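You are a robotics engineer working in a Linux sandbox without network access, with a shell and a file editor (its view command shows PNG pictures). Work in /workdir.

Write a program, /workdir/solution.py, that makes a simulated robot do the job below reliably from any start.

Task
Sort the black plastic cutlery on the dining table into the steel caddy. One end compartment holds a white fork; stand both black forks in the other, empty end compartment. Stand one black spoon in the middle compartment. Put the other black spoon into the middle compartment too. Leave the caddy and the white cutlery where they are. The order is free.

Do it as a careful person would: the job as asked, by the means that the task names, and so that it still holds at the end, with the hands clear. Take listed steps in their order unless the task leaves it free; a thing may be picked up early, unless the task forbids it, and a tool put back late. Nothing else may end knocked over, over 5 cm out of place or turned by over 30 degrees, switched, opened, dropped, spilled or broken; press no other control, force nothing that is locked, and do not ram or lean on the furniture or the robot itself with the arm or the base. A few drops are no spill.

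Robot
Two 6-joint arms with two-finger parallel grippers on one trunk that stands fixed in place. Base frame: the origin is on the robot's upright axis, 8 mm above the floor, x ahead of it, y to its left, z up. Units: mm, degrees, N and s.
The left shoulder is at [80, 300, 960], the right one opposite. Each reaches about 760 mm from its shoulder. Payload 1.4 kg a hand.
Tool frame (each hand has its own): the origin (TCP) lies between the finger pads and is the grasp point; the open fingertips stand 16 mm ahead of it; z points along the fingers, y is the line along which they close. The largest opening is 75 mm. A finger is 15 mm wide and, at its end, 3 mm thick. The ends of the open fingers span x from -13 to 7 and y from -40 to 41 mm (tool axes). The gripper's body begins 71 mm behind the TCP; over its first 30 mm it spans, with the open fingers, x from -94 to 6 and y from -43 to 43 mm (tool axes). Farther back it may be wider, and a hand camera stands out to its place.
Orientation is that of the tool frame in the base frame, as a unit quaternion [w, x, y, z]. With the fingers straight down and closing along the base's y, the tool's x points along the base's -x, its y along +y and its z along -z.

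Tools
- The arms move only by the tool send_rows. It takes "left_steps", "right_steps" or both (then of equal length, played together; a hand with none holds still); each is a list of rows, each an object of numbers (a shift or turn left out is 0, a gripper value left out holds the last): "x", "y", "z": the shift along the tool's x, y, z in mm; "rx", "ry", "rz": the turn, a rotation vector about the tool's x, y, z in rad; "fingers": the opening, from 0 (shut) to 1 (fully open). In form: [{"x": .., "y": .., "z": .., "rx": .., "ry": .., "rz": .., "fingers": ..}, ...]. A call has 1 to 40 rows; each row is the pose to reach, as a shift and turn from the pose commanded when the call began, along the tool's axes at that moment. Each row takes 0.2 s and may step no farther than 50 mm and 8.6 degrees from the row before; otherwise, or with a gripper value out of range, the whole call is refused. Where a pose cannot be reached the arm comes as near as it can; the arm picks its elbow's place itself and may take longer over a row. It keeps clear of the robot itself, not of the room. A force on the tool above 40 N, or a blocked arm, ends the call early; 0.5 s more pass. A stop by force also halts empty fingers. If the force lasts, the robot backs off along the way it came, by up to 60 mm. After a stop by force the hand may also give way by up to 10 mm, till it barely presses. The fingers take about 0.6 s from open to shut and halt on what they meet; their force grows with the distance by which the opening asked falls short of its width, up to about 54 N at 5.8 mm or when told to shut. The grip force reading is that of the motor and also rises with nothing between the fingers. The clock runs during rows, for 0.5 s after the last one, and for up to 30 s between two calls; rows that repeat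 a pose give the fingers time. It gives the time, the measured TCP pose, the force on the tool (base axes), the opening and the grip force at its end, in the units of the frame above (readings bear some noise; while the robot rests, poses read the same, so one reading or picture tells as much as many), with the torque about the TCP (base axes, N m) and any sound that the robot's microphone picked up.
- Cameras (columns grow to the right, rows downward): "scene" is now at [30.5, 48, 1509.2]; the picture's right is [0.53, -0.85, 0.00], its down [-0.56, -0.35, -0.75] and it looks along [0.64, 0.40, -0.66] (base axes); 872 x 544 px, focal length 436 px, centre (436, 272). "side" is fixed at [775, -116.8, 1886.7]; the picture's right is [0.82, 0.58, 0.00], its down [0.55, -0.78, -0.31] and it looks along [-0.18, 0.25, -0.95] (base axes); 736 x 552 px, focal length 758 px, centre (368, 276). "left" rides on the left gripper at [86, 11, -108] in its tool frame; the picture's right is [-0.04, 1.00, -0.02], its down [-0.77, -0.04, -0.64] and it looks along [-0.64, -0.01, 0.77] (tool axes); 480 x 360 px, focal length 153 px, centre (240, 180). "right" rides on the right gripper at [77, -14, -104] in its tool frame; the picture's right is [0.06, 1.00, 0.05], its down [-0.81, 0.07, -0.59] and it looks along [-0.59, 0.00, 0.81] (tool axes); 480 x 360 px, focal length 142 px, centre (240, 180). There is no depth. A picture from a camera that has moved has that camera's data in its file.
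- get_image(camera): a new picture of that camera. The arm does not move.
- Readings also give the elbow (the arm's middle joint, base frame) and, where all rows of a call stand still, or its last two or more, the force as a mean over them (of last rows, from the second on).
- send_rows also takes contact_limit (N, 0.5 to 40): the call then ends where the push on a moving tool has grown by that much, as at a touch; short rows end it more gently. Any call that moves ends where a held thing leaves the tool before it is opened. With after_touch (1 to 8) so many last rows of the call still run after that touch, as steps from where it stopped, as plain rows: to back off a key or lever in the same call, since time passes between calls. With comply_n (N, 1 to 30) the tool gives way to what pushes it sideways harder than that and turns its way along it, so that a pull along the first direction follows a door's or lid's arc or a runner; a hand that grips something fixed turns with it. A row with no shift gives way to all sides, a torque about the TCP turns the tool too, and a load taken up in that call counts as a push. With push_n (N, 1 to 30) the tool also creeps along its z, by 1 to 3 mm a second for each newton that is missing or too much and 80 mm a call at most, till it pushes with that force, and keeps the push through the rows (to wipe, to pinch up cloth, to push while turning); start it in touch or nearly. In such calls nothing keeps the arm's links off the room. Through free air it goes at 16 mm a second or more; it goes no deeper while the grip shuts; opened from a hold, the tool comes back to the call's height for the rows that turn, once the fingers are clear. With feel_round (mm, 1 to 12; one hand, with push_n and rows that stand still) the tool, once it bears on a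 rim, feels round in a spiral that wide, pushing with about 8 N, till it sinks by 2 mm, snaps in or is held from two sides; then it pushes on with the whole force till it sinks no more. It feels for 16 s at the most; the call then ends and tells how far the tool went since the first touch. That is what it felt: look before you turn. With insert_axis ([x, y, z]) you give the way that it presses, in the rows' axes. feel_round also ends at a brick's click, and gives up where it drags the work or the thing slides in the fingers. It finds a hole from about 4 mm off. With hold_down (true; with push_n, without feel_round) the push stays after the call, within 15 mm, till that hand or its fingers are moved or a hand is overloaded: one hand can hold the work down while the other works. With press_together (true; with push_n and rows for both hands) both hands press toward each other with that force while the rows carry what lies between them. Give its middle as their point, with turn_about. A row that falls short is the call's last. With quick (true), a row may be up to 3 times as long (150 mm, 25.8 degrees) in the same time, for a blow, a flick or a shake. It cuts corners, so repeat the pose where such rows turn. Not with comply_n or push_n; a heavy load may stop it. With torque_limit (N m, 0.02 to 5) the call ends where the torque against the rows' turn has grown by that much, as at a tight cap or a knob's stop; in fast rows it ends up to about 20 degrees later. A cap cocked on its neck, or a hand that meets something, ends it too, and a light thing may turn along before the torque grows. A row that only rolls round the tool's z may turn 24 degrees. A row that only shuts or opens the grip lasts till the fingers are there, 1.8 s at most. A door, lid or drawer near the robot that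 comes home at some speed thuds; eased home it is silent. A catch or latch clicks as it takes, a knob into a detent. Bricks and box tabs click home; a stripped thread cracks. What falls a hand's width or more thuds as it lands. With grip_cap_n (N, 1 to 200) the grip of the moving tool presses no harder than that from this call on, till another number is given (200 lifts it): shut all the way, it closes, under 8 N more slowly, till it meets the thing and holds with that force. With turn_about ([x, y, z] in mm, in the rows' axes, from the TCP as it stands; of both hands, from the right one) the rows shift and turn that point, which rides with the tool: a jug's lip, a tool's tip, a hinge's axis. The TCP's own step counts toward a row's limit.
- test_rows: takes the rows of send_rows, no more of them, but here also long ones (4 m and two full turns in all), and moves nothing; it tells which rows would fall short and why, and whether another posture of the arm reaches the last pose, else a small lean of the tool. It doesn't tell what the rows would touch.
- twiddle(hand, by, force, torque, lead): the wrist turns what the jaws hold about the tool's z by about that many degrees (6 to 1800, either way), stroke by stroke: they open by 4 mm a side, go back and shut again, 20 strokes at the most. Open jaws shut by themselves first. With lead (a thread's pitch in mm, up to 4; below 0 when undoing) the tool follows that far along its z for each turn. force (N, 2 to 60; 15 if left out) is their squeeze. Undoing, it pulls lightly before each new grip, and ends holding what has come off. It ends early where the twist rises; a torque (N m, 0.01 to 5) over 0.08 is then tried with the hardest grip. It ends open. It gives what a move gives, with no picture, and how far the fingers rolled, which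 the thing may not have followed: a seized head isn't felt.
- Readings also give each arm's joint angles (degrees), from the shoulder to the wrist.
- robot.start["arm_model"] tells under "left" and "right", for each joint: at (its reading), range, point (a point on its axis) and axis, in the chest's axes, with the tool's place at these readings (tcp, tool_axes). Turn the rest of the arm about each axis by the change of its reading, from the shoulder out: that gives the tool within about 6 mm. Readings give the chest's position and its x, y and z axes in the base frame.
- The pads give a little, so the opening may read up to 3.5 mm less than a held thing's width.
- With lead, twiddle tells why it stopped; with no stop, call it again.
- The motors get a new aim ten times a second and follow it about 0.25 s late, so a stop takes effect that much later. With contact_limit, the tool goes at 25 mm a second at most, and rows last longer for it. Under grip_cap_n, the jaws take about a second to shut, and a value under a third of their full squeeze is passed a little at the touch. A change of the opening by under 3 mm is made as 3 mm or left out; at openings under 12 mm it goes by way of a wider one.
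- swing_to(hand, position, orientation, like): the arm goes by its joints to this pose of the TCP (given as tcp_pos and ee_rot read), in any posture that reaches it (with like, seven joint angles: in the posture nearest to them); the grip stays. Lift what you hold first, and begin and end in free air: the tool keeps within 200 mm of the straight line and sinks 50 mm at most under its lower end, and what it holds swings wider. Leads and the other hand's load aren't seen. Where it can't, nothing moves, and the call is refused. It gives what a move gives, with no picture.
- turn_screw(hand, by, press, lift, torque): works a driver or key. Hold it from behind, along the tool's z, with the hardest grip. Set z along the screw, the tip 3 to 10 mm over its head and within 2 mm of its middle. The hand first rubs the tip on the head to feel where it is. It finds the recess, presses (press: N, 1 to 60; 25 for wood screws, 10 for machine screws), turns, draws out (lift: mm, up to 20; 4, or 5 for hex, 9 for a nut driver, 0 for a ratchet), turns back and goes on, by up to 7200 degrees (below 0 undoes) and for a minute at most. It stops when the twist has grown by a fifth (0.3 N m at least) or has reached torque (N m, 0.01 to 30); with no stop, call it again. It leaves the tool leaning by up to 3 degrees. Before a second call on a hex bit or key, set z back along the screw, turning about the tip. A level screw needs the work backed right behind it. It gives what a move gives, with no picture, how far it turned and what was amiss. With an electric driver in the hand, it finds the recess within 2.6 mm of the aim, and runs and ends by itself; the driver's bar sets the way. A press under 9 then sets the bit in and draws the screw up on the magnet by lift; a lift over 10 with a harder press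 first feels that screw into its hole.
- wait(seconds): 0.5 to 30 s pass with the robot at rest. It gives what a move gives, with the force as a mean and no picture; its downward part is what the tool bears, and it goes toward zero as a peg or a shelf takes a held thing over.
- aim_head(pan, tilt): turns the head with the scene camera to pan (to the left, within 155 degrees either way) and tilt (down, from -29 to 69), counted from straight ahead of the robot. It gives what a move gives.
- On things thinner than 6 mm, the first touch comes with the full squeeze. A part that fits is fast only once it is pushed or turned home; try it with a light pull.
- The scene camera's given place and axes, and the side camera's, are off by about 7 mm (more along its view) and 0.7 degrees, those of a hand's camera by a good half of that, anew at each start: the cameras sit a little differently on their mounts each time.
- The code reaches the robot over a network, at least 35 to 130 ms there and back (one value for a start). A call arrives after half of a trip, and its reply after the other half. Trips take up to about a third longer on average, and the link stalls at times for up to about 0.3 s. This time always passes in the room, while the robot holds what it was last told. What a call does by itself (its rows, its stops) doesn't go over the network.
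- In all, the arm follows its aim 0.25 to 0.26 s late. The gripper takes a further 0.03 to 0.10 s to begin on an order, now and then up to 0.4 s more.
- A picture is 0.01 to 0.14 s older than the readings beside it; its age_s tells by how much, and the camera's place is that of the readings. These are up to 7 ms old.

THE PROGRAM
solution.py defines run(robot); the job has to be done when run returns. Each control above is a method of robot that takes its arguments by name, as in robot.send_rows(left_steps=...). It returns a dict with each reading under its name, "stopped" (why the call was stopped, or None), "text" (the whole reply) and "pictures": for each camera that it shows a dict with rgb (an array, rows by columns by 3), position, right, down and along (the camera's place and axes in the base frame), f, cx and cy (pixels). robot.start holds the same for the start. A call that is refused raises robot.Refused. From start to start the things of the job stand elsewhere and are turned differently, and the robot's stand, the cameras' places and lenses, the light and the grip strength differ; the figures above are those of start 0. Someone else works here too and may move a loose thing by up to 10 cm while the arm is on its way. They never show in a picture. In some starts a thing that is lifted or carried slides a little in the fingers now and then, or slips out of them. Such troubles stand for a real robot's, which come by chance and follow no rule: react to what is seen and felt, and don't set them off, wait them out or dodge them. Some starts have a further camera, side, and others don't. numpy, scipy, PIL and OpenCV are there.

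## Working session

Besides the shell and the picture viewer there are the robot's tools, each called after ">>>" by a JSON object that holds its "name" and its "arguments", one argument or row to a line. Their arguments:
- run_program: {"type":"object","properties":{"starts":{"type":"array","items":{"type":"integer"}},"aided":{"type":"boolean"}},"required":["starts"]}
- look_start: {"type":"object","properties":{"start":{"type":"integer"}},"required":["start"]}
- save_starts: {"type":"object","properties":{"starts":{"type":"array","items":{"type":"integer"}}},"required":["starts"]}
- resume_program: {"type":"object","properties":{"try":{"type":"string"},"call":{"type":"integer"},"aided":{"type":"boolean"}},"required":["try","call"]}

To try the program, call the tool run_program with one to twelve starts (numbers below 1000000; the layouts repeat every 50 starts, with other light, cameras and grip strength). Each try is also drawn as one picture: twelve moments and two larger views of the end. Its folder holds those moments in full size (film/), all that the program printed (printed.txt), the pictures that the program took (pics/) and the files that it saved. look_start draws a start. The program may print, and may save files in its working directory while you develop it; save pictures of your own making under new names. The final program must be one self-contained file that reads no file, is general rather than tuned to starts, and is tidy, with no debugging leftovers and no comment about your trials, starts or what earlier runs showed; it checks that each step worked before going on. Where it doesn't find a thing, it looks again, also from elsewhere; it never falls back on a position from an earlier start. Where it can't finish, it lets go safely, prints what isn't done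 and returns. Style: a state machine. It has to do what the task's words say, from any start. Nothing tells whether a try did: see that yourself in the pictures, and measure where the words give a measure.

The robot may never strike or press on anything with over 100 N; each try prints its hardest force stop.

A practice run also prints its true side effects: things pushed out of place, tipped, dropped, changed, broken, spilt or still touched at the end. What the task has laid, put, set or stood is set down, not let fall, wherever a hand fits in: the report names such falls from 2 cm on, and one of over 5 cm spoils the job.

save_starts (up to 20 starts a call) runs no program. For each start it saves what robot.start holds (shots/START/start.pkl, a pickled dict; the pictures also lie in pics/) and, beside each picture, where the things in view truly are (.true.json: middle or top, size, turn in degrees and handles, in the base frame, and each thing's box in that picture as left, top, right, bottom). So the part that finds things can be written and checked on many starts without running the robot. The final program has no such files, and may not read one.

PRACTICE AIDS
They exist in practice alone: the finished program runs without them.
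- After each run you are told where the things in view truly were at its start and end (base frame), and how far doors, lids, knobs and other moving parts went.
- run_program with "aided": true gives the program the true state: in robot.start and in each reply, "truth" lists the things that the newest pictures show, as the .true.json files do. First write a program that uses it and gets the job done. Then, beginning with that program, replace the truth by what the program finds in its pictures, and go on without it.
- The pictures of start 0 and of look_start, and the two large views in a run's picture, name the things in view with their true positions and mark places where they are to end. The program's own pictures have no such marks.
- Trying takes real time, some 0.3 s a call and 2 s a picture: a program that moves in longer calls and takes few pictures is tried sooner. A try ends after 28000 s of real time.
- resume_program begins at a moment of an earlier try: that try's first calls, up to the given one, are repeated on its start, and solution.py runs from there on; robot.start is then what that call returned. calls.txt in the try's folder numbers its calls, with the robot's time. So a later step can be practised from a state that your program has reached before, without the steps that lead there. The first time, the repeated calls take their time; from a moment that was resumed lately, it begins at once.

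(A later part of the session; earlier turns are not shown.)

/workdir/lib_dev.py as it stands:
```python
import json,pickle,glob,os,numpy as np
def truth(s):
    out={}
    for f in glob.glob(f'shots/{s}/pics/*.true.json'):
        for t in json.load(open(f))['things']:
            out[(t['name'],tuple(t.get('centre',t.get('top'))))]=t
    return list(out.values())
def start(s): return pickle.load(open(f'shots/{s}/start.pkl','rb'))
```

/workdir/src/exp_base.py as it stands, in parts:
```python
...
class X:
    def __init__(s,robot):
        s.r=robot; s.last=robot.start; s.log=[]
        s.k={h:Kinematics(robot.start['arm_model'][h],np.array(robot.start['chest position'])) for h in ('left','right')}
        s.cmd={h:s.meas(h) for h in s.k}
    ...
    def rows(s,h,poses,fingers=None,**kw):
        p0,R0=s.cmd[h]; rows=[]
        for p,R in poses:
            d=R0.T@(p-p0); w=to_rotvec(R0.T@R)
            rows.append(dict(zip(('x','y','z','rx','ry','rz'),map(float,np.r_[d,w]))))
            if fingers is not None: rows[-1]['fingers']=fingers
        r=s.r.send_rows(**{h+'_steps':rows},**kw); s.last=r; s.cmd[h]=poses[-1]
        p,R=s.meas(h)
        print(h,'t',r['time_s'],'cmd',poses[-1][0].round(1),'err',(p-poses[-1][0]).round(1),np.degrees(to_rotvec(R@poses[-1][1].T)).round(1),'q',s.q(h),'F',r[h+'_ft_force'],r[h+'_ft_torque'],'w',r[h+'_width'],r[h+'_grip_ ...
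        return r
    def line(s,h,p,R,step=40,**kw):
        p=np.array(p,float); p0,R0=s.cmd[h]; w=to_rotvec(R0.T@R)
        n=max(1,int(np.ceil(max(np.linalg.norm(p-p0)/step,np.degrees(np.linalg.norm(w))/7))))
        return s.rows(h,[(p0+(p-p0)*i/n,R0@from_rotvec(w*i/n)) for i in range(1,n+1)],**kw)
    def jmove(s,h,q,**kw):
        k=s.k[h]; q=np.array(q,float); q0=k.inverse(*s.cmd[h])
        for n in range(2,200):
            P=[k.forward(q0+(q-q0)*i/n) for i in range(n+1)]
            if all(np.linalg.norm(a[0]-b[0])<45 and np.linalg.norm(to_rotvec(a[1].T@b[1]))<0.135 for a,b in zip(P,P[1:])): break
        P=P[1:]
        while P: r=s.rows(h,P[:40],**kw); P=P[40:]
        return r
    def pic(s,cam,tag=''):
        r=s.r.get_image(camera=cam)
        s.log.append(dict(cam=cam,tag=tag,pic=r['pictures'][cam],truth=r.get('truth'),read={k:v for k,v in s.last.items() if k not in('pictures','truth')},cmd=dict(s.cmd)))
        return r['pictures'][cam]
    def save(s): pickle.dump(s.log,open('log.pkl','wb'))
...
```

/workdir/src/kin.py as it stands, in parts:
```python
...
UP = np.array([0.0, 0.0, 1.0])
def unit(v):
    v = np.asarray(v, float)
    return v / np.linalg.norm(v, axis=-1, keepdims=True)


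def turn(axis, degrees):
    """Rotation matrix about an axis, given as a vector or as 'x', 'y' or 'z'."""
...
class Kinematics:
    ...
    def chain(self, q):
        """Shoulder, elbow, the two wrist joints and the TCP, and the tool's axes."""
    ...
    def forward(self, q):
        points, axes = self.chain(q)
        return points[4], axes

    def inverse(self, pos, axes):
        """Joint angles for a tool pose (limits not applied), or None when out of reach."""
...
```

```bash
cd /workdir; ls runs/004_start4 runs/004_start4/pics; cat runs/004_start4/calls.txt | cut -c1-200 | head -20; cat > mont.py <<'E'
import sys,cv2,numpy as np
def mont(files,out,cols=2,w=None,gamma=0.7):
    ims=[cv2.imread(f) if isinstance(f,str) else f for f in files]
    if w: ims=[cv2.resize(i,(w,int(i.shape[0]*w/i.shape[1])),interpolation=cv2.INTER_AREA if w<i.shape[1] else cv2.INTER_CUBIC) for i in ims]
    H=max(i.shape[0] for i in ims);W=max(i.shape[1] for i in ims)
    rows=-(-len(ims)//cols); M=np.zeros((rows*H,cols*W,3),np.uint8)
    for k,i in enumerate(ims):
        M[k//cols*H:k//cols*H+i.shape[0],k%cols*W:k%cols*W+i.shape[1]]=(255*(i/255.)**gamma).astype(np.uint8)
        if isinstance(files[k],str): cv2.putText(M,files[k].split('/')[-1][:-4],(k%cols*W+3,k//cols*H+14),0,.45,(0,255,255),1)
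    cv2.imwrite(out,M)
if __name__=='__main__': mont(sys.argv[4:],sys.argv[1],int(sys.argv[2]),int(sys.argv[3]) or None)
E
python3 mont.py tmp/a.png 2 700 $(ls runs/004_start4/pics/*scene.png | tail -10)
```

```text
runs/004_start4:
calls.txt
film
film.png
log.pkl
pics
printed.txt
solution.py

runs/004_start4/pics:
000_left.json
000_left.png
000_right.json
000_right.png
000_scene.json
000_scene.png
000_side.json
000_side.png
006_scene.json
006_scene.png
010_scene.json
010_scene.png
011_right.json
011_right.png
013_scene.json
013_scene.png
014_right.json
014_right.png
016_scene.json
016_scene.png
017_right.json
017_right.png
019_scene.json
019_scene.png
021_scene.json
021_scene.png
025_scene.json
025_scene.png
027_scene.json
027_scene.png
029_scene.json
029_scene.png
031_scene.json
031_scene.png
1 1.8 s send_rows
2 3.8 s send_rows
3 5.7 s send_rows
4 7.7 s send_rows
5 7.8 s get_image
6 11.8 s send_rows
7 13.2 s aim_head
8 13.3 s get_image
9 13.4 s get_image
10 15.0 s send_rows
11 15.1 s get_image
12 15.2 s get_image
13 17.4 s send_rows
14 17.5 s get_image
15 17.6 s get_image
16 19.8 s send_rows
17 19.9 s get_image
18 21.3 s send_rows
19 21.4 s get_image
20 26.2 s send_rows
```

View /workdir/tmp/a.png

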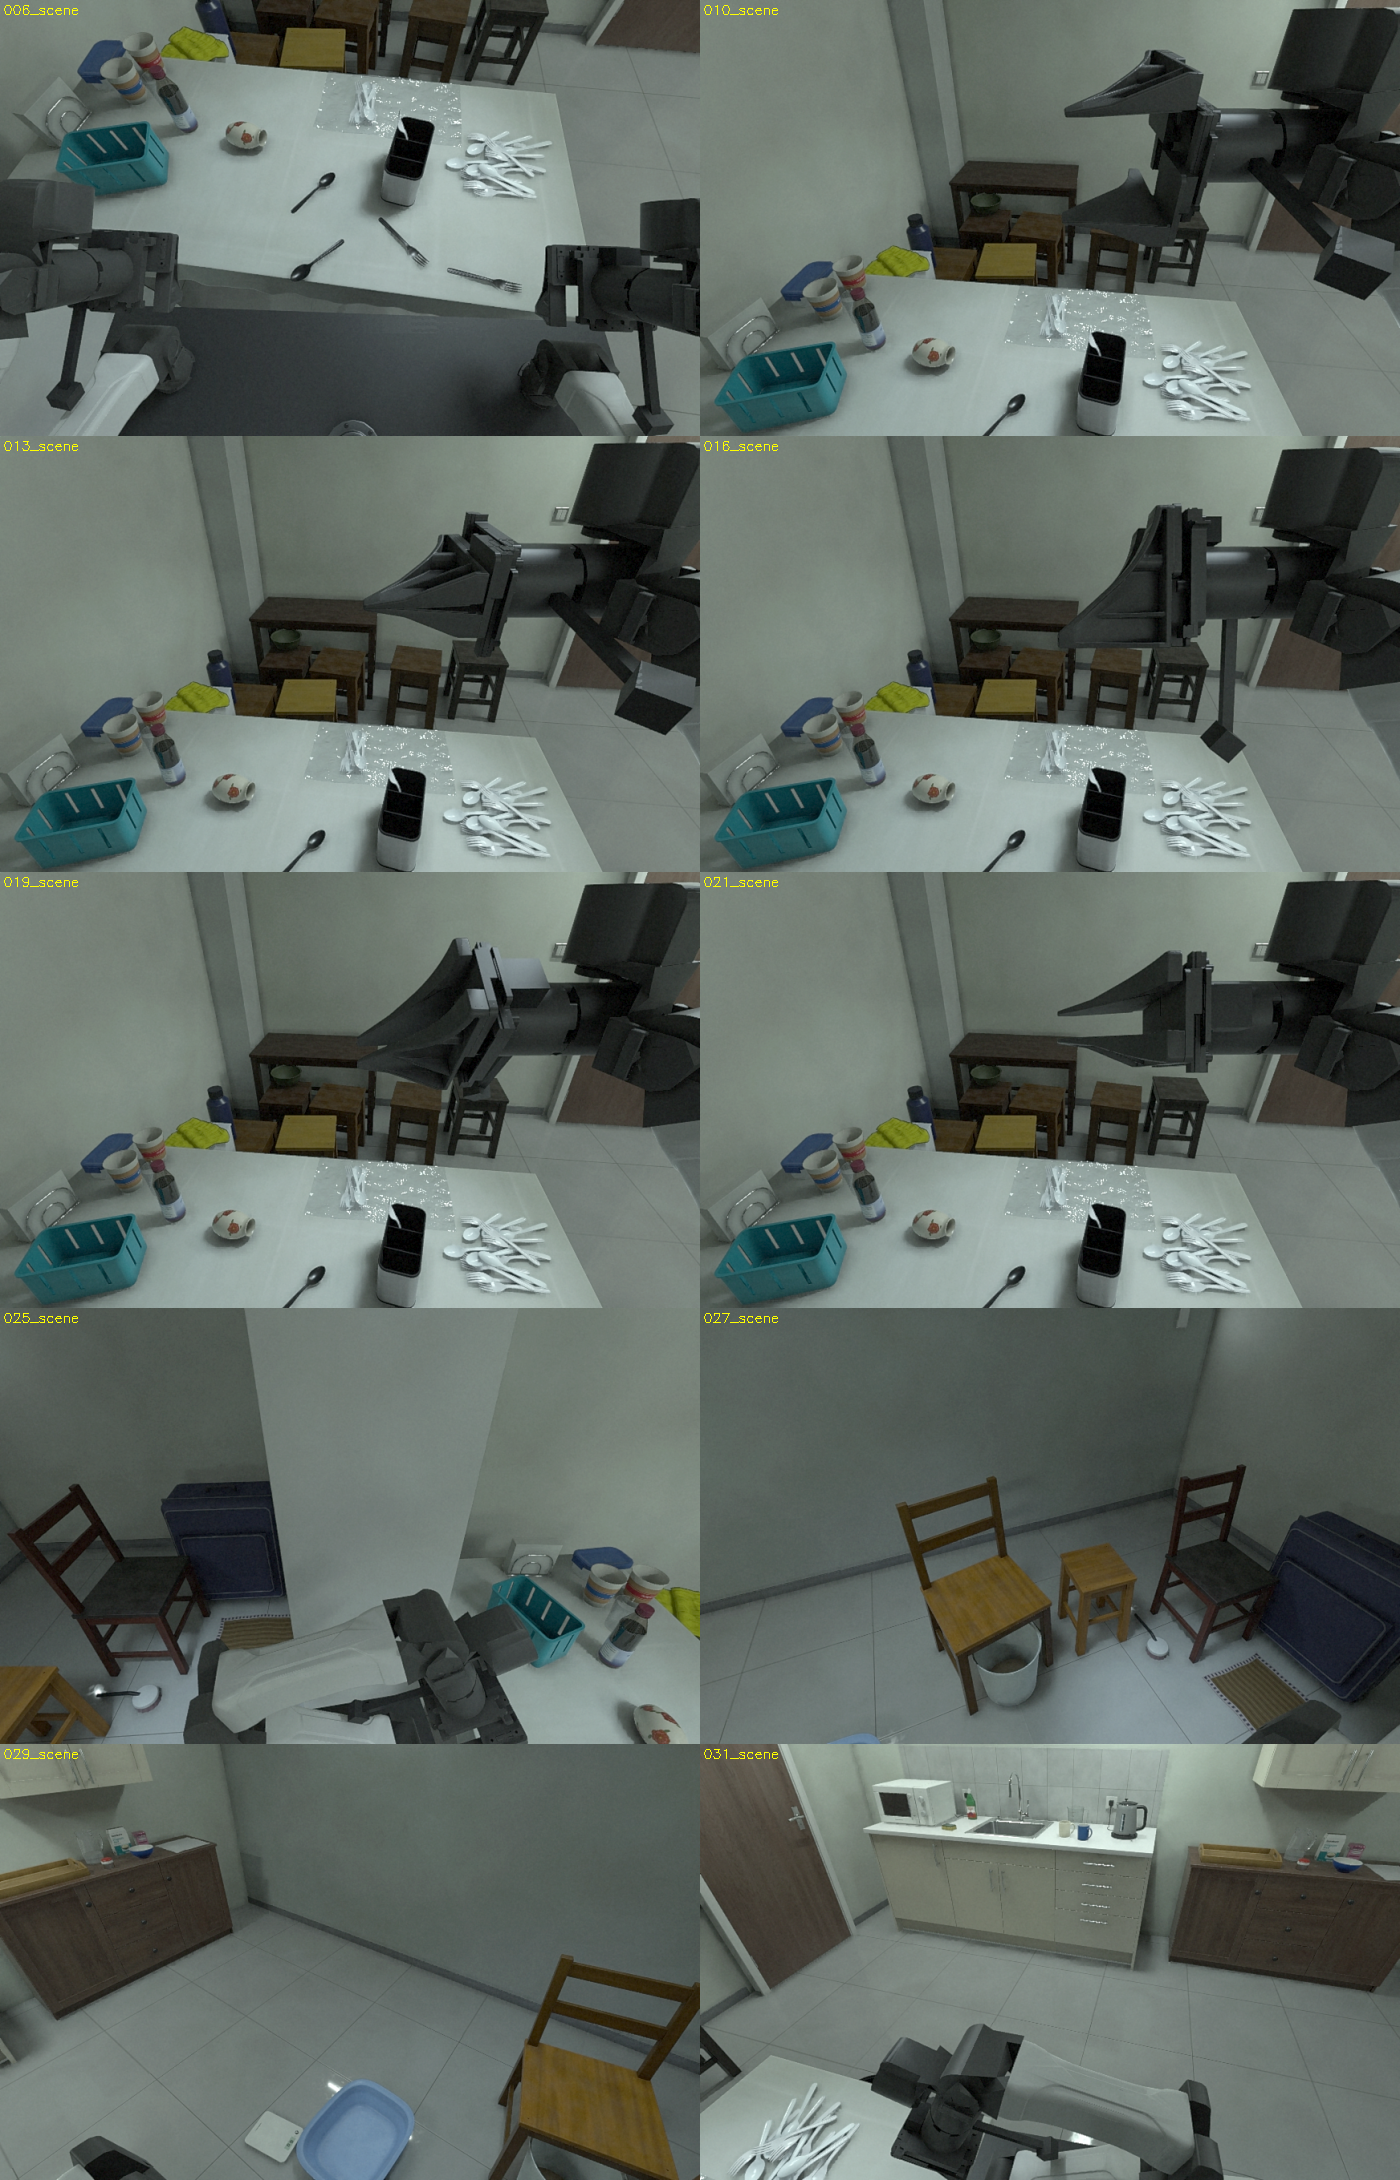

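```bash
cd /workdir; cat > tmp/prof.py <<'E'
import sys,pickle; sys.path[:0]=['.','src']
from kin import *
from mont import mont
L=pickle.load(open('runs/004_start4/log.pkl','rb'))
def proj(p,X):
    d=X-p['position']; z=d@p['along']; return np.stack([p['cx']+p['f']*(d@p['right'])/z,p['cy']+p['f']*(d@p['down'])/z],-1)
out=[]
for i,mode in ((5,'xz'),(8,'yz'),(3,'yz')):
    e=L[i]; r=e['read']; P=np.array(r['right_tcp_pos']);R=Rotation.from_quat(r['right_ee_rot'],scalar_first=True).as_matrix()
    zz,xx=np.meshgrid(np.arange(40,-200,-.4),np.arange(-120,120,.4))
    T=np.stack([xx,0*xx-11,zz],-1) if mode=='xz' else np.stack([0*xx,xx,zz],-1)
    if mode=='xz': T[...,1]=11*np.sign((R.T@(e['pic']['position']-P))[1])
    print(R.T@(e['pic']['position']-P))
    uv=proj(e['pic'],T@R.T+P).astype(np.float32)-.5
    im=cv2.remap(e['pic']['rgb'][:,:,::-1],uv[...,0],uv[...,1],cv2.INTER_CUBIC)
    for k in range(0,600,50):
        cv2.line(im,(k,0),(k,600),(0,90,0));cv2.line(im,(0,k),(600,k),(0,90,0))
        cv2.putText(im,str(int(40-k*.4)),(k,12),0,.4,(0,255,255));cv2.putText(im,str(int(-120+k*.4)),(0,k),0,.4,(0,255,255))
    out.append(im)
out+= [cv2.resize(L[i]['pic']['rgb'][:,:,::-1],(600,450)) for i in (2,4,6)]
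mont(out,'tmp/a.png',3,None,.6)
E
python3 tmp/prof.py
```

```text
[  7.16003006 283.24759548  16.5424794 ]
[-323.50786946   50.77808606   16.69384238]
[221.68144998  97.24110141  17.46862702]
```

View /workdir/tmp/a.png

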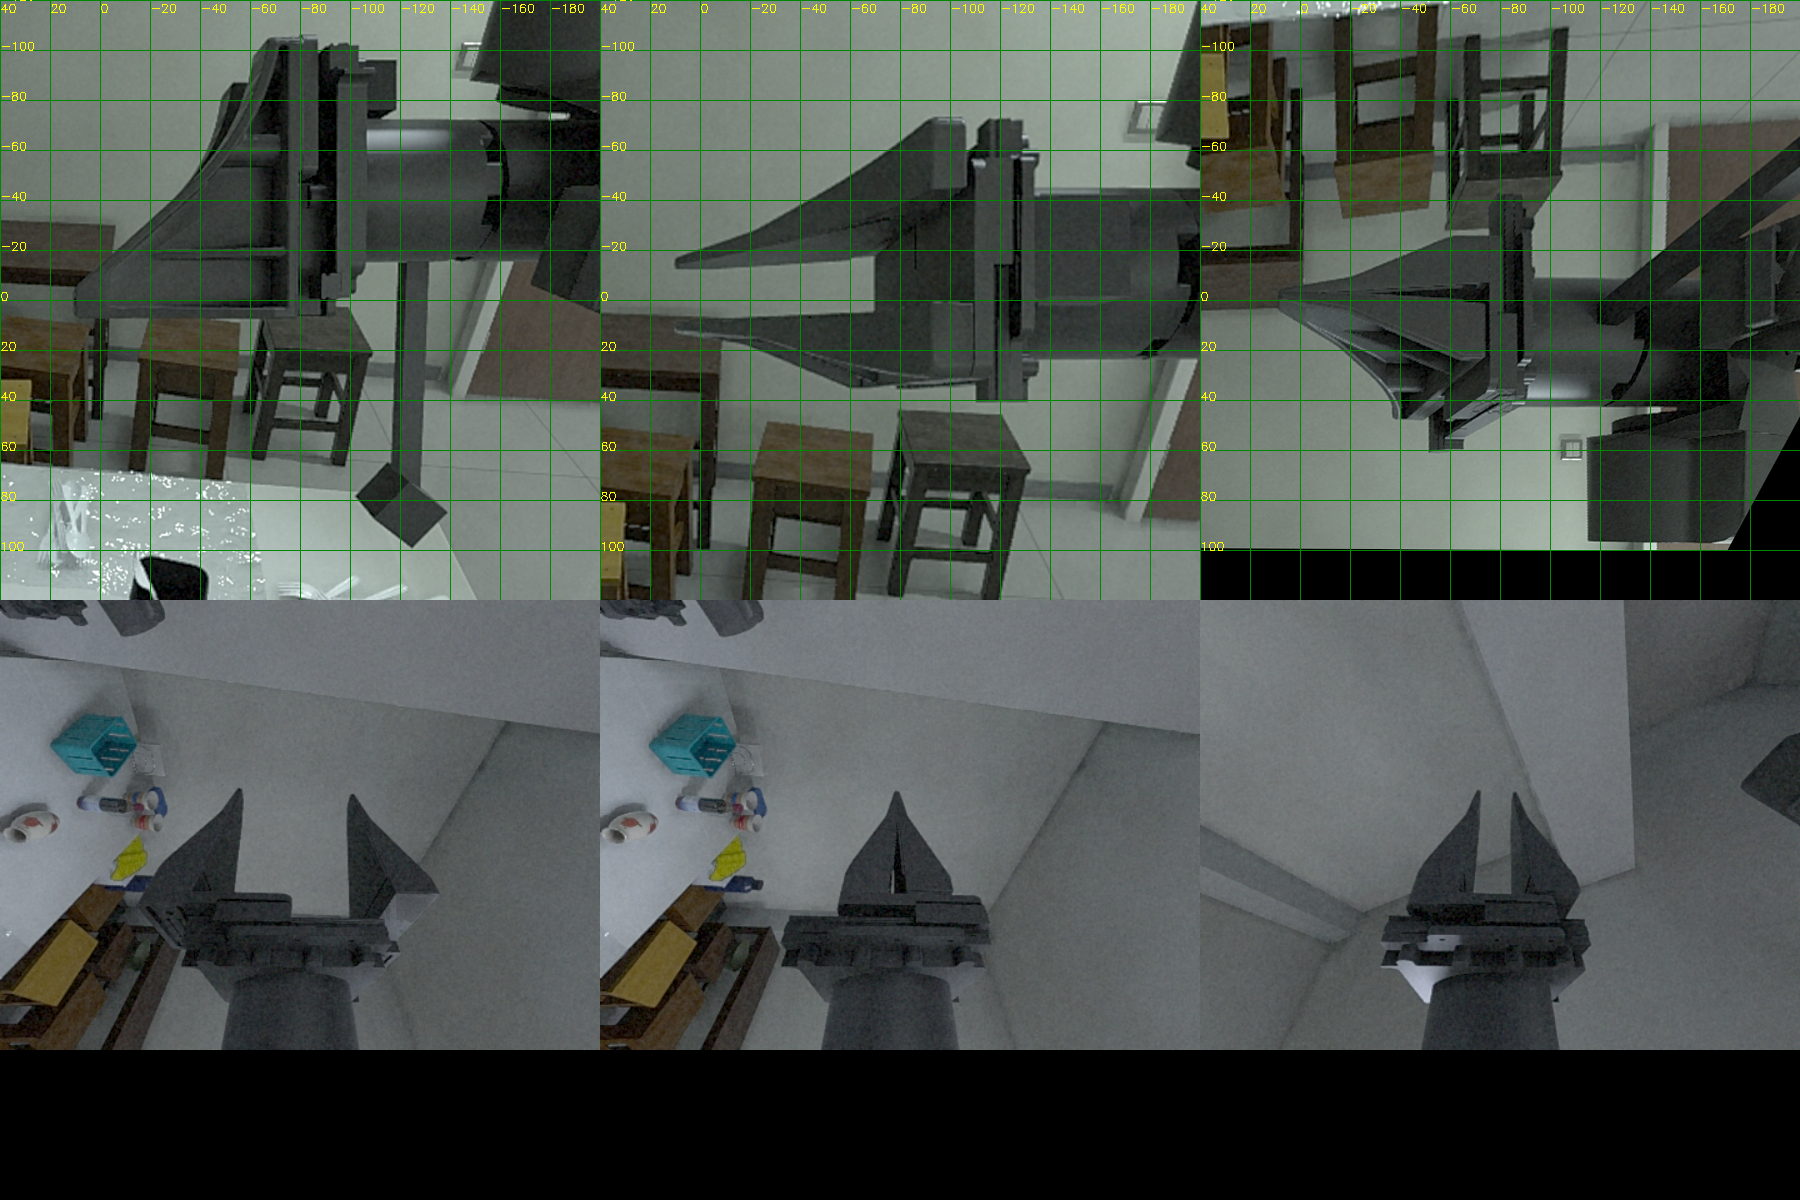

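```bash
cd /workdir; cat > src/e2.py <<'E'
def run(robot):
    x=X(robot)
    for h in ('left','right'):
        x.jmove(h,[0,-10,80,80,0,0]); x.jmove(h,[0,-50,120,80,0,0])
    x.pic('scene')
    T=[t for t in robot.start['truth'] if 'left caddy' in t['name']] if isinstance(robot.start['truth'],list) else None
    print(type(robot.start['truth']), str(robot.start['truth'])[:1500])
    c=np.array(T[0]['top']); z=c[2]-10
    rng=np.random.default_rng(0)
    for h in ('right','left'):
        k=x.k[h]
        yaw0=np.degrees(np.arctan2(*(c-k.root)[1::-1]))
        x.jmove(h,[yaw0,0,80,80,0,0],fingers=0)
        n=0
        while n<16:
            q=np.array([yaw0+rng.uniform(-25,25),rng.uniform(0,90),rng.uniform(30,140),rng.uniform(-70,80),rng.uniform(-25,25),rng.uniform(-110,110)*(n%2)])
            P,R=k.chain(q); pitch=q[1:4].sum()
            if not(z+190<P[4][2]<z+250 and 125<pitch<200 and 330<P[4][0]<c[0]+20): continue
            if pitch<150 and np.linalg.norm((P[4]-c)[:2])<80: continue
            q0=k.inverse(*x.cmd[h])
            if min(k.forward(q0+(q-q0)*t)[0][2] for t in np.linspace(0,1,10))<z+185: continue
            x.jmove(h,q); x.last=robot.wait(seconds=.5); x.pic(h); n+=1
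            if n%4==0: x.pic('scene')
        x.jmove(h,[yaw0,0,80,80,0,0]); x.jmove(h,[0,-50,120,80,0,0])
    x.save()
E
cat src/kin.py src/exp_base.py src/e2.py > solution.py; python3 -c "
import pickle
L=pickle.load(open('runs/004_start4/log.pkl','rb'))
print(str(L[2]['truth'])[:1500])"
```

```text
[{'name': 'plastic fork', 'centre': [274.0, -280.0, 745.0], 'size': [160.0, 24.0, 12.0], 'yaw': -105.0, 'tilt': 0, 'foot_top_z': [739.0, 751.0]}, {'name': 'left caddy compartment', 'top': [493.0, -99.0, 749.0], 'size': [53.0, 78.0], 'yaw': -15.0}, {'name': 'plastic fork', 'centre': [362.0, -103.0, 745.0], 'size': [160.0, 24.0, 12.0], 'yaw': -139.0, 'tilt': 0, 'foot_top_z': [739.0, 751.0]}, {'name': 'plastic spoon', 'centre': [488.0, 116.0, 745.0], 'size': [153.0, 33.0, 12.0], 'yaw': -41.0, 'tilt': 0, 'foot_top_z': [739.0, 752.0]}, {'name': 'middle caddy compartment', 'top': [548.0, -114.0, 749.0], 'size': [53.0, 78.0], 'yaw': -15.0}, {'name': 'plastic spoon', 'centre': [308.0, 89.0, 745.0], 'size': [153.0, 33.0, 12.0], 'yaw': 133.0, 'tilt': 0, 'foot_top_z': [739.0, 752.0]}]
```

>>> {"name": "run_program", "arguments": {
  "starts": [4,7],
  "aided": true
}}

```text
start 4: the program ran to its end; ended at 130 s after 115 calls; force stops 0; side effects: none; picture: runs/005_start4/film.png
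truly, at the start (base frame, mm): plastic fork middle [274.0, -280.0, 745.0], turned -105.0 degrees; left caddy compartment top [493.0, -99.0, 749.0], turned -15.0 degrees; plastic fork middle [362.0, -103.0, 745.0], turned -139.0 degrees; plastic spoon middle [488.0, 116.0, 745.0], turned -41.0 degrees; middle caddy compartment top [548.0, -114.0, 749.0], turned -15.0 degrees; plastic spoon middle [308.0, 89.0, 745.0], turned 133.0 degrees; plastic fork middle [502.0, -367.0, 745.0], turned 86.0 degrees; plastic fork middle [521.0, -344.0, 743.0], turned 89.0 degrees; plastic fork middle [536.0, -341.0, 751.0], turned 61.0 degrees; plastic spoon middle [541.0, -375.0, 751.0], turned 62.0 degrees; plastic fork middle [549.0, -339.0, 745.0], turned 83.0 degrees; plastic spoon middle [579.0, -346.0, 750.0], turned 107.0 degrees; plastic spoon middle [596.0, -303.0, 745.0], turned 96.0 degrees; plastic fork middle [575.0, -403.0, 745.0], turned 94.0 degrees; cutlery caddy middle [548.0, -114.0, 800.0], turned -15.0 degrees; plastic fork middle [599.0, -409.0, 748.0], turned 71.0 degrees
truly, at the end (base frame, mm): plastic fork middle [274.0, -280.0, 745.0], turned -105.0 degrees; left caddy compartment top [493.0, -99.0, 749.0], turned -15.0 degrees; plastic fork middle [362.0, -103.0, 745.0], turned -139.0 degrees; plastic spoon middle [488.0, 116.0, 745.0], turned -41.0 degrees; middle caddy compartment top [548.0, -114.0, 749.0], turned -15.0 degrees; plastic spoon middle [308.0, 89.0, 745.0], turned 133.0 degrees
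3.6  66.7  17.5 -28.4] F [-3.6, 1.1, -2.6] [0.01, -0.07, -0.05] w 0.0 42.7 None []
left t 90.2 cmd [392.5  -6.4 983.4] err [ 0.9  0.8 -4.4] [0.3 0.8 0.3] q [-41.   37.8  53.8  72.5   4.2  -0.2] F [1.3, -0.9, -1.2] [-0.14, -0.02, 0.05] w 0.0 43.2 None []
left t 93.8 cmd [511.6 254.9 945. ] err [-0.4 -2.2 -5.3] [-0.3  0.8  0.2] q [-17.9  31.4  79.3  57.8 -18.4  80.1] F [8.0, -4.4, 1.2] [-0.03, 0.03, 0.04] w 0.0 43.2 None []
left t 97.5 cmd [ 359.  -100.4  965.5] err [ 1.1  2.2 -4.4] [1.  0.5 0.1] q [-57.5  24.1  86.9  28.6 -13.5   0.2] F [-0.1, 0.8, -1.2] [0.02, -0.02, -0.04] w 0.0 43.1 None []
left t 99.9 cmd [330.7 -15.  946.6] err [ 1.6 -1.5 -1.4] [0.4 0.2 0.4] q [-47.3   1.  124.6   3.3   5.7   2.4] F [3.6, -4.9, 0.8] [0.06, 0.06, 0.06] w 0.0 42.3 None []
left t 102.6 cmd [332.6   8.1 986.1] err [0.7 1.3 0.8] [-0.4 -0.  -0.2] q [-52.5  10.7  94.2  46.1 -13.8   0.4] F [-3.1, 7.7, -4.2] [-0.12, -0.03, -0.02] w 0.0 43.4 None []
left t 105.6 cmd [403.6  16.3 986.2] err [-0.9  1.2  1.6] [ 0.  -0.3 -0.4] q [-34.3  20.   82.5  48.4   7.9 -24.2] F [-6.2, 3.5, -2.0] [0.0, -0.1, 0.0] w 0.0 42.6 None []
left t 108.4 cmd [450.3 100.2 982.6] err [-1.4 -1.8  2. ] [-0.5 -0.1 -0.1] q [-33.6  29.6  67.3  64.  -16.7  -0.3] F [-5.1, 2.6, -2.6] [-0.11, 0.02, 0.09] w 0.0 43.3 None []
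left t 112.2 cmd [349.  140.2 945.8] err [ 1.4  0.2 -1.3] [0.3 0.3 0.5] q [-25.8  10.5 100.3  61.9  19.4  64.8] F [2.3, -2.4, 0.4] [0.04, -0.04, 0.1] w 0.0 43.5 None []
left t 116.0 cmd [416.5  98.6 983.9] err [-1.5 -0.2  1.4] [-0.  -0.4 -0.2] q [-20.7  24.4  75.7  63.4  22.4   0.1] F [-8.9, 1.0, -3.8] [0.07, -0.08, 0.03] w 0.0 42.6 None []
left t 118.9 cmd [382.2  -4.3 985.4] err [ 1.7  0.1 -2. ] [ 0.4  0.3 -0.2] q [-43.1   2.9 115.1   8.7  -1.3  -5.9] F [4.2, -3.5, 1.8] [0.08, 0.09, -0.05] w 0.0 43.6 None []
left t 121.7 cmd [454.6 179.8 950.6] err [-0.5 -0.9  1. ] [-0.4 -0.3  0. ] q [-18.    7.3 108.7  26.3  -2.5  -0.2] F [0.4, -0.3, -0.5] [-0.07, 0.04, 0.02] w 0.0 43.1 None []
left t 124.3 cmd [449.8  73.  950.8] err [-0.2  1.2  1.7] [-0.4  0.1 -0.2] q [-30.9  17.8  94.1  35.7 -11.  -35.8] F [-5.0, 3.5, -2.4] [-0.08, -0.06, -0.04] w 0.0 43.4 None []
left t 127.5 cmd [ 274.6  102.3 1084.7] err [ 2.1 -0.2 -4.4] [0.5 0.3 0.5] q [-42.5   0.4  80.6  79.5  -0.2  -0.2] F [-0.2, 0.0, -3.9] [-0.08, -0.06, 0.05] w 0.0 43.1 None []
left t 129.7 cmd [ 169.6  300.  1039.7] err [2.7 0.  0.8] [ 0.1 -0.4  0. ] q [ -0.1 -49.8 120.   79.4  -0.1  -0.1] F [0.4, 1.1, 3.9] [-0.02, 0.02, -0.07] w 0.0 42.8 None []

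start 7: the program ran to its end; ended at 141 s after 115 calls; force stops 0; side effects: none; picture: runs/005_start7/film.png
truly, at the start (base frame, mm): plastic fork middle [460.0, -119.0, 753.0], turned 31.0 degrees; left caddy compartment top [540.0, 126.0, 757.0], turned 0.0 degrees; plastic fork middle [479.0, 40.0, 753.0], turned -89.0 degrees; plastic spoon middle [430.0, 302.0, 753.0], turned -45.0 degrees; middle caddy compartment top [598.0, 126.0, 757.0], turned 0.0 degrees; plastic spoon middle [327.0, 293.0, 753.0], turned -90.0 degrees; plastic fork middle [589.0, -168.0, 753.0], turned 98.0 degrees; cutlery caddy middle [598.0, 126.0, 809.0], turned 0.0 degrees; plastic fork middle [603.0, -142.0, 751.0], turned 101.0 degrees; plastic fork middle [618.0, -135.0, 759.0], turned 72.0 degrees; plastic spoon middle [630.0, -168.0, 759.0], turned 73.0 degrees; plastic fork middle [655.0, 147.0, 834.0], turned 91.0 degrees; plastic fork middle [630.0, -131.0, 753.0], turned 95.0 degrees; plastic fork middle [668.0, -189.0, 753.0], turned 106.0 degrees; small flowered vase middle [594.0, 529.0, 782.0], turned -4.0 degrees; plastic spoon middle [661.0, -131.0, 758.0], turned 119.0 degrees
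truly, at the end (base frame, mm): plastic fork middle [460.0, -119.0, 753.0], turned 31.0 degrees; left caddy compartment top [540.0, 126.0, 757.0], turned 0.0 degrees; plastic fork middle [479.0, 40.0, 753.0], turned -89.0 degrees; plastic spoon middle [430.0, 302.0, 753.0], turned -45.0 degrees; middle caddy compartment top [598.0, 126.0, 757.0], turned 0.0 degrees; plastic spoon middle [327.0, 293.0, 753.0], turned -90.0 degrees
-81.6] F [8.3, -0.2, 1.2] [-0.06, -0.03, -0.04] w 0.0 41.5 None []
left t 94.8 cmd [525.8 402.7 988.7] err [-2.7 -2.2  0.9] [-0.1 -0.3 -0.1] q [  4.5  28.3  71.6  50.9 -22.5  -0.1] F [-7.9, -0.2, -2.6] [-0.09, -0.11, 0.03] w 0.0 41.5 None []
left t 100.1 cmd [ 518.4 -115.7  969.8] err [-2.1  5.   1.6] [0.2 0.2 0.6] q [-40.3  45.3  54.7  39.5  20.7  81.7] F [-8.0, 6.3, -2.4] [-0.01, 0.01, 0.04] w 0.0 41.5 None []
left t 104.6 cmd [444.3 153.3 970.2] err [-0.1 -1.5 -1. ] [ 0.3  0.5 -0.6] q [-29.5  10.5 101.2  34.8 -21.2   0.4] F [2.2, -2.8, -0.4] [0.05, -0.02, -0.08] w 0.0 41.1 None []
left t 108.1 cmd [526.  172.5 975.9] err [-1.6  0.3  2.7] [ 0.6 -0.4 -0.1] q [ -7.   40.   53.9  66.9  17.3 -28.5] F [0.0, -0.8, -0.4] [0.03, -0.04, -0.08] w 0.0 41.3 None []
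left t 111.6 cmd [381.2 149.4 981.9] err [ 2.9 -3.3 -2.4] [-0.1  0.5  0. ] q [-34.    4.2 103.4  45.9 -18.9  -0.2] F [1.6, -1.4, 2.3] [0.0, 0.14, -0.01] w 0.0 41.3 None []
left t 115.3 cmd [531.2 175.7 990.9] err [ 0.7 -0.   3.4] [-0.  -0.5  0.3] q [-18.6  36.8  53.7  72.3   3.7  78.1] F [6.6, -2.4, 2.7] [0.05, 0.07, 0.06] w 0.0 42.0 None []
left t 118.8 cmd [371.2 -82.  966. ] err [3.3 3.8 4.5] [-0.1 -0.7 -0. ] q [-42.3  46.2  44.8  70.4  24.3   0.6] F [5.2, -3.7, 2.0] [0.1, -0.04, -0.05] w 0.0 41.3 None []
left t 123.8 cmd [371.1  84.2 945.9] err [ 0.5 -3.9 -2.7] [-0.2  0.5 -0.5] q [ -39.5   26.4   79.7   79.   -24.  -106.2] F [6.2, -5.0, 0.7] [0.01, 0.02, -0.06] w 0.0 41.2 None []
left t 129.0 cmd [432.9 -26.7 976.5] err [ 2.4  1.6 -4. ] [0.3 0.5 0.3] q [-39.9  18.1  95.4  19.5   2.9  -0.1] F [3.4, -4.1, 1.4] [0.07, 0.06, 0.08] w 0.0 41.6 None []
left t 131.2 cmd [494.1  52.9 967.5] err [-1.9 -0.7  2.9] [-0.6 -0.2 -0.1] q [-35.   22.7  87.8  27.7 -13.1   9.9] F [-4.9, 3.8, -1.9] [-0.08, -0.02, 0.02] w 0.0 41.8 None []
left t 133.7 cmd [430.3 112.5 946.9] err [ 3.3 -1.  -1.3] [ 0.6  0.3 -0.3] q [-24.5   1.2 124.3   3.5   5.9   0.6] F [4.5, -2.0, 0.9] [0.11, 0.09, 0.02] w 0.0 41.1 None []
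left t 136.6 cmd [434.8 151.5 992.6] err [-0.7  1.1  0.2] [-0.5  0.1  0.1] q [-29.8  10.7  94.2  46.3 -13.8  25.8] F [0.7, -0.4, 0.1] [-0.1, -0.03, 0.03] w 0.0 41.0 None []
left t 139.5 cmd [ 334.1  200.6 1084.9] err [ 2.2 -0.1 -3.9] [ 0.6  0.4 -0.5] q [-20.1   0.6  80.2  79.7  -0.3   0.4] F [2.9, -1.8, 1.7] [0.06, -0.01, -0.02] w 0.0 41.6 None []
left t 141.4 cmd [ 169.4  300.  1039.9] err [ 3.6 -0.7  0.2] [ 0.1 -0.1 -0.6] q [ -0.6 -49.4 120.   79.3  -0.2  -0. ] F [1.9, -2.8, 3.7] [0.05, 0.03, 0.04] w 0.0 41.5 None []
```

```bash
cd /workdir; cat > tmp/ov.py <<'E'
import sys,pickle; sys.path[:0]=['.','src']
from kin import *
from mont import mont
from lib_dev import *
L=pickle.load(open('runs/005_start7/log.pkl','rb')); T=truth(7)
def proj(p,X):
    d=X-p['position']; z=d@p['along']; return np.stack([p['cx']+p['f']*(d@p['right'])/z,p['cy']+p['f']*(d@p['down'])/z],-1)
out=[]
for e in [e for e in L if e['cam']!='scene'][::3]+[L[-2]]:
    im=e['pic']['rgb'][:,:,::-1].copy()
    for t in T:
        if 'centre' in t and t['tilt']==0:
            u=turn('z',t['yaw'])[:,0]*t['size'][0]/2; c=np.array(t['centre'])
            if 'caddy' in t['name']: c[2]=t['foot_top_z'][1]
            if (c-e['pic']['position'])@e['pic']['along']<80: continue
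            a,b=proj(e['pic'],np.array([c-u,c+u])).astype(int); cv2.line(im,a,b,(0,0,255),1)
    out.append(im)
mont(out,'tmp/a.png',3,None,.7)
E
python3 tmp/ov.py
```

```text
(no output)
```

View /workdir/tmp/a.png

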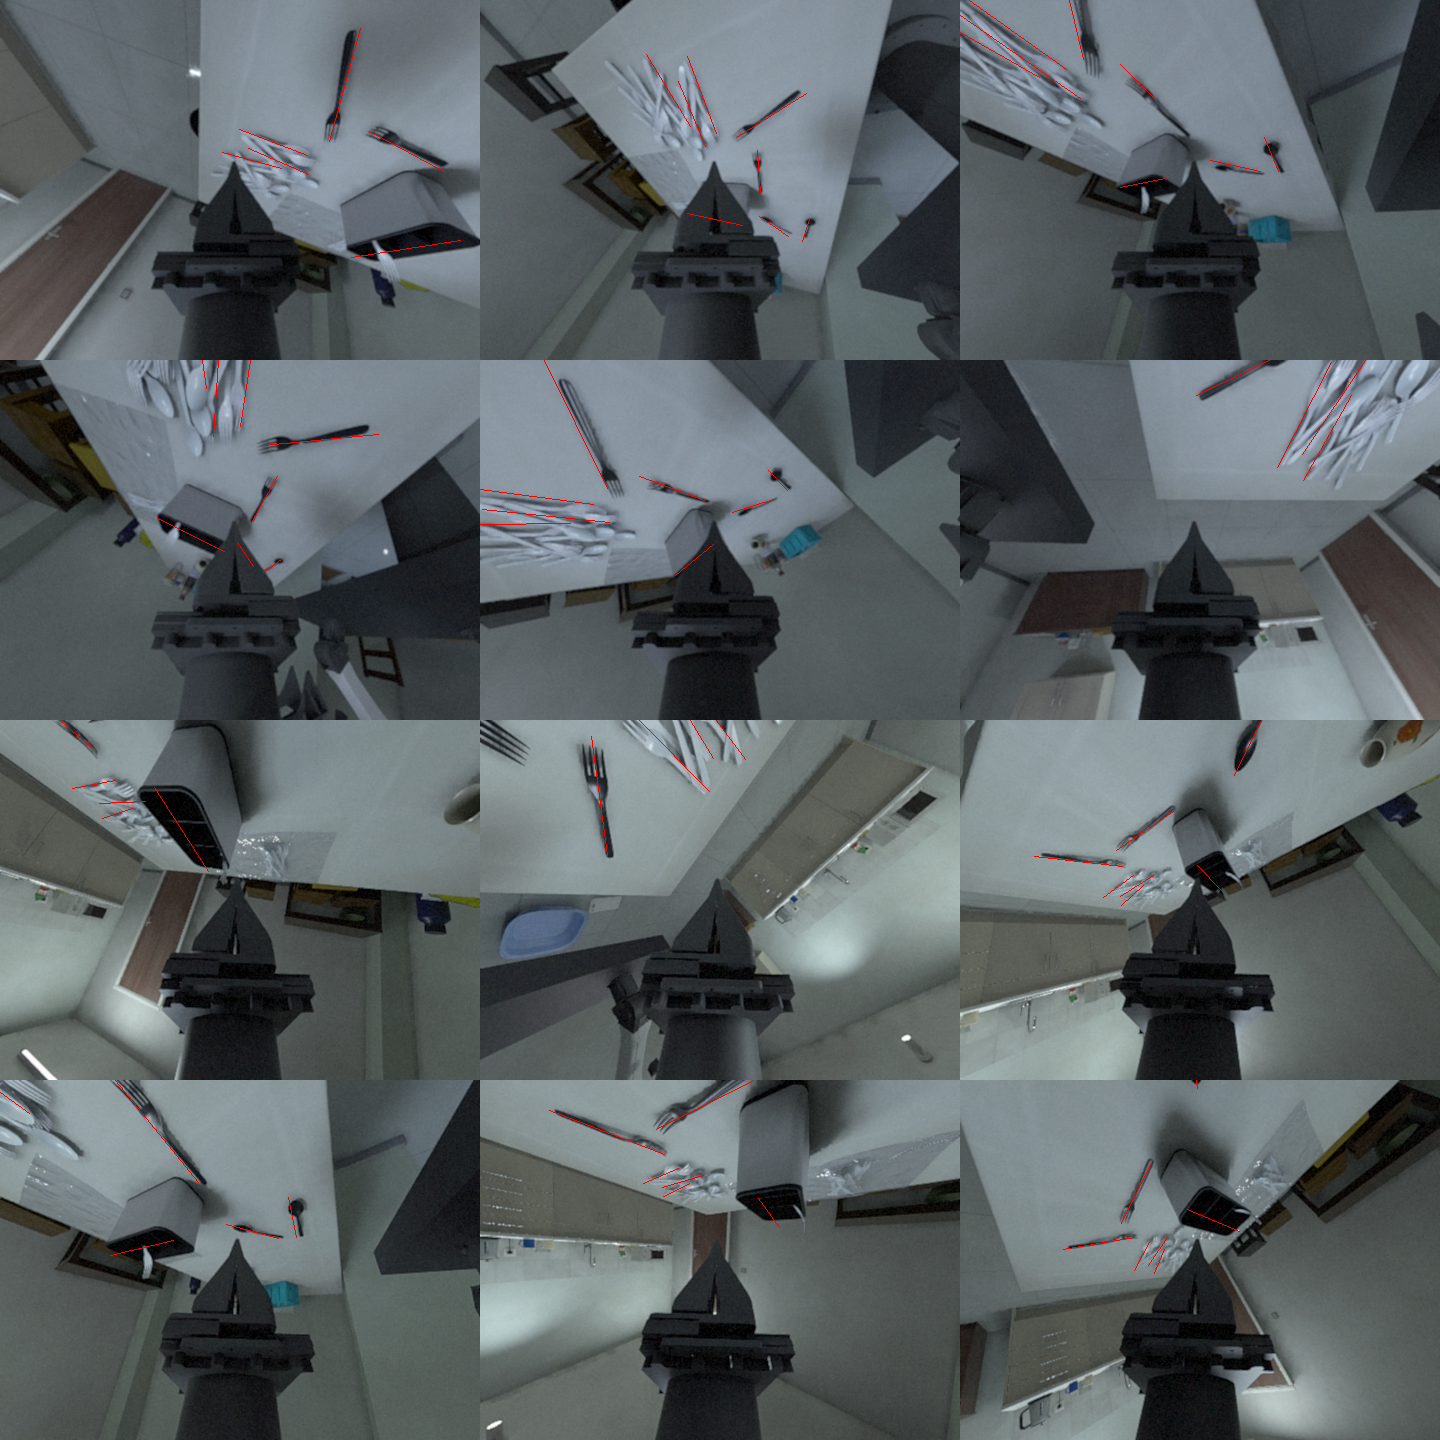

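```bash
cd /workdir; sed -i "s/        print(h,'t',r/        dprint(h,'t',r/" src/exp_base.py; cat >> src/exp_base.py <<'E'
_dbg=open('dbg.txt','w')
def dprint(*a): print(*a,file=_dbg,flush=True)
def grasp_axes(d,tilt):
    d=unit([d[0],d[1],0]); a=np.radians(tilt)
    z=d*np.sin(a)-UP*np.cos(a); xx=d*np.cos(a)+UP*np.sin(a)
    return np.c_[xx,np.cross(z,xx),z]
E
cat > src/e3.py <<'E'
def run(robot):
    x=X(robot)
    for h in ('left','right'):
        x.jmove(h,[0,-10,80,80,0,0]); x.jmove(h,[0,-50,120,80,0,0])
    for h,c,yaw in (('right',[460,-119,747],31),('left',[430,302,747],-45)):
        k=x.k[h]; d=-turn('z',yaw)[:,0]; R=grasp_axes(d,22); tip=R@np.array([-4,0,16]); g=np.array(c)-d*10-tip
        x.jmove(h,[0,0,80,80,0,0],fingers=.45)
        x.jmove(h,k.inverse(g+UP*80,R)); x.pic(h)
        x.line(h,g+UP*25,R); x.pic(h); x.pic('scene')
        for dz in (12,9,6,3,0,-3,-6,-9,-12,-15,-18):
            x.line(h,g+UP*dz,R)
        x.pic(h)
        x.line(h,g-UP*12,R)
        x.line(h,g-UP*12,R,fingers=0); x.pic(h)
        x.line(h,g+UP*60,R,step=15); x.pic(h)
        x.jmove(h,[0,0,80,80,0,0]); x.pic(h)
        s=k.sign; robot.aim_head(pan=0,tilt=30)
        for roll in (10,30,-20,100,-60):
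            x.jmove(h,[25*s,15,45,40,-65*s,roll*s]); x.pic('scene')
        x.jmove(h,[0,0,80,80,0,0]); robot.aim_head(pan=0,tilt=55)
        x.jmove(h,k.inverse(g+UP*80,R)); x.line(h,g-UP*3,R,step=10);x.pic(h); x.line(h,g-UP*3,R,fingers=.4); x.pic(h); x.line(h,g+UP*80,R)
        x.jmove(h,[0,0,80,80,0,0]); x.jmove(h,[0,-50,120,80,0,0])
    x.save()
E
cat src/kin.py src/exp_base.py src/e3.py > solution.py
```

```text
(no output)
```

>>> {"name": "run_program", "arguments": {
  "starts": [7],
  "aided": true
}}

```text
start 7: the program crashed; ended at 8 s after 5 calls; force stops 0; side effects: none; picture: runs/006_start7/film.png
truly, at the start (base frame, mm): plastic fork middle [460.0, -119.0, 753.0], turned 31.0 degrees; left caddy compartment top [540.0, 126.0, 757.0], turned 0.0 degrees; plastic fork middle [479.0, 40.0, 753.0], turned -89.0 degrees; plastic spoon middle [430.0, 302.0, 753.0], turned -45.0 degrees; middle caddy compartment top [598.0, 126.0, 757.0], turned 0.0 degrees; plastic spoon middle [327.0, 293.0, 753.0], turned -90.0 degrees; plastic fork middle [589.0, -168.0, 753.0], turned 98.0 degrees; cutlery caddy middle [598.0, 126.0, 809.0], turned 0.0 degrees; plastic fork middle [603.0, -142.0, 751.0], turned 101.0 degrees; plastic fork middle [618.0, -135.0, 759.0], turned 72.0 degrees; plastic spoon middle [630.0, -168.0, 759.0], turned 73.0 degrees; plastic fork middle [655.0, 147.0, 834.0], turned 91.0 degrees; plastic fork middle [630.0, -131.0, 753.0], turned 95.0 degrees; plastic fork middle [668.0, -189.0, 753.0], turned 106.0 degrees; small flowered vase middle [594.0, 529.0, 782.0], turned -4.0 degrees; plastic spoon middle [661.0, -131.0, 758.0], turned 119.0 degrees
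truly, at the end (base frame, mm): plastic fork middle [460.0, -119.0, 753.0], turned 31.0 degrees; left caddy compartment top [540.0, 126.0, 757.0], turned 0.0 degrees; plastic fork middle [479.0, 40.0, 753.0], turned -89.0 degrees; plastic spoon middle [430.0, 302.0, 753.0], turned -45.0 degrees; middle caddy compartment top [598.0, 126.0, 757.0], turned 0.0 degrees; plastic spoon middle [327.0, 293.0, 753.0], turned -90.0 degrees; plastic fork middle [589.0, -168.0, 753.0], turned 98.0 degrees; plastic fork middle [603.0, -142.0, 751.0], turned 101.0 degrees
  r = _umath_linalg.det(a, signature=signature)
Traceback (most recent call last):
  File "solution.py", line 133, in run
    x.jmove(h,k.inverse(g+UP*80,R)); x.pic(h)
    ~~~~~~~^^^^^^^^^^^^^^^^^^^^^^^^
  File "solution.py", line 112, in jmove
    while P: r=s.rows(h,P[:40],**kw); P=P[40:]
               ~~~~~~^^^^^^^^^^^^^^^
  File "solution.py", line 95, in rows
    d=R0.T@(p-p0); w=to_rotvec(R0.T@R)
                     ~~~~~~~~~^^^^^^^^
  File "solution.py", line 29, in to_rotvec
    return Rotation.from_matrix(m).as_rotvec()
           ~~~~~~~~~~~~~~~~~~~~^^^
  File "scipy/spatial/transform/_rotation.pyx", line 1159, in scipy.spatial.transform._rotation.Rotation.from_matrix
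numpy.linalg.LinAlgError: SVD did not converge
```

```bash
cd /workdir; d=$(ls -d runs/*_start7 | tail -1); sed -n '6,21p;39,55p' $d/dbg.txt | sed 's/ q \[[^]]*\]//; s/  */ /g'; python3 mont.py tmp/a.png 4 0 $(ls $d/pics/*right.png | tail -8) $(ls $d/pics/*left.png | tail -8)
```

```text
(no output)
```

View /workdir/tmp/a.png

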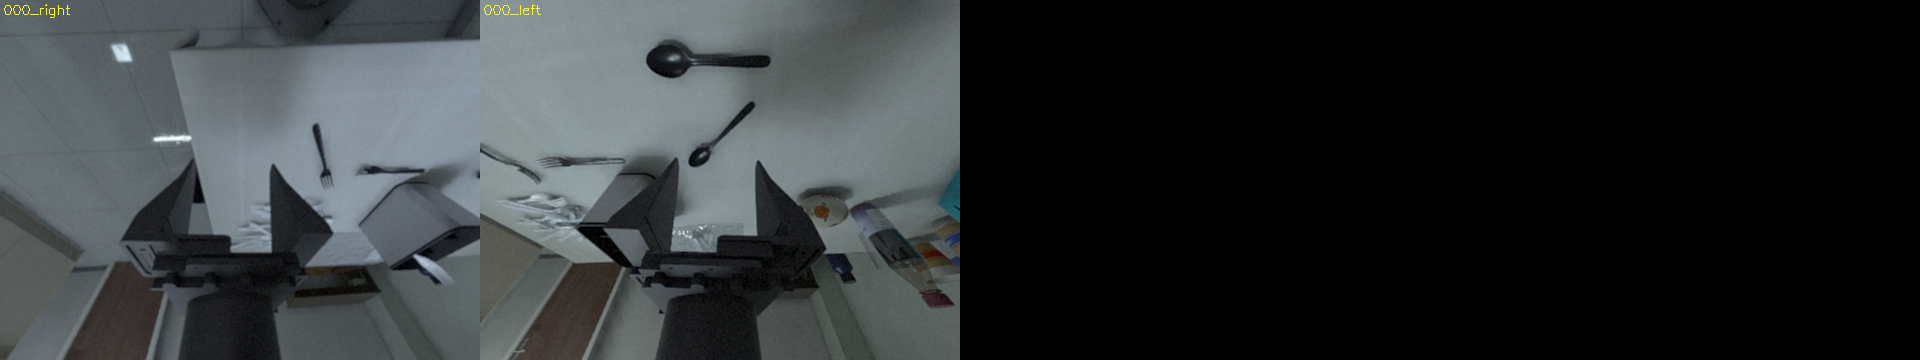

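```bash
cd /workdir; sed -i "s/for h,c,yaw in .*/for h,c,yaw,a,off in (('right',[460,-119,747],31,0,42),('left',[327,293,747],-90,20,50)):/; s/grasp_axes(d,22)/grasp_axes(d,a)/; s/-d\*10-tip/-d*off-tip/; s/fingers=.45/fingers=.75/; s/fingers=.4)/fingers=.7)/" src/e3.py; cat src/kin.py src/exp_base.py src/e3.py > solution.py
```

```text
(no output)
```

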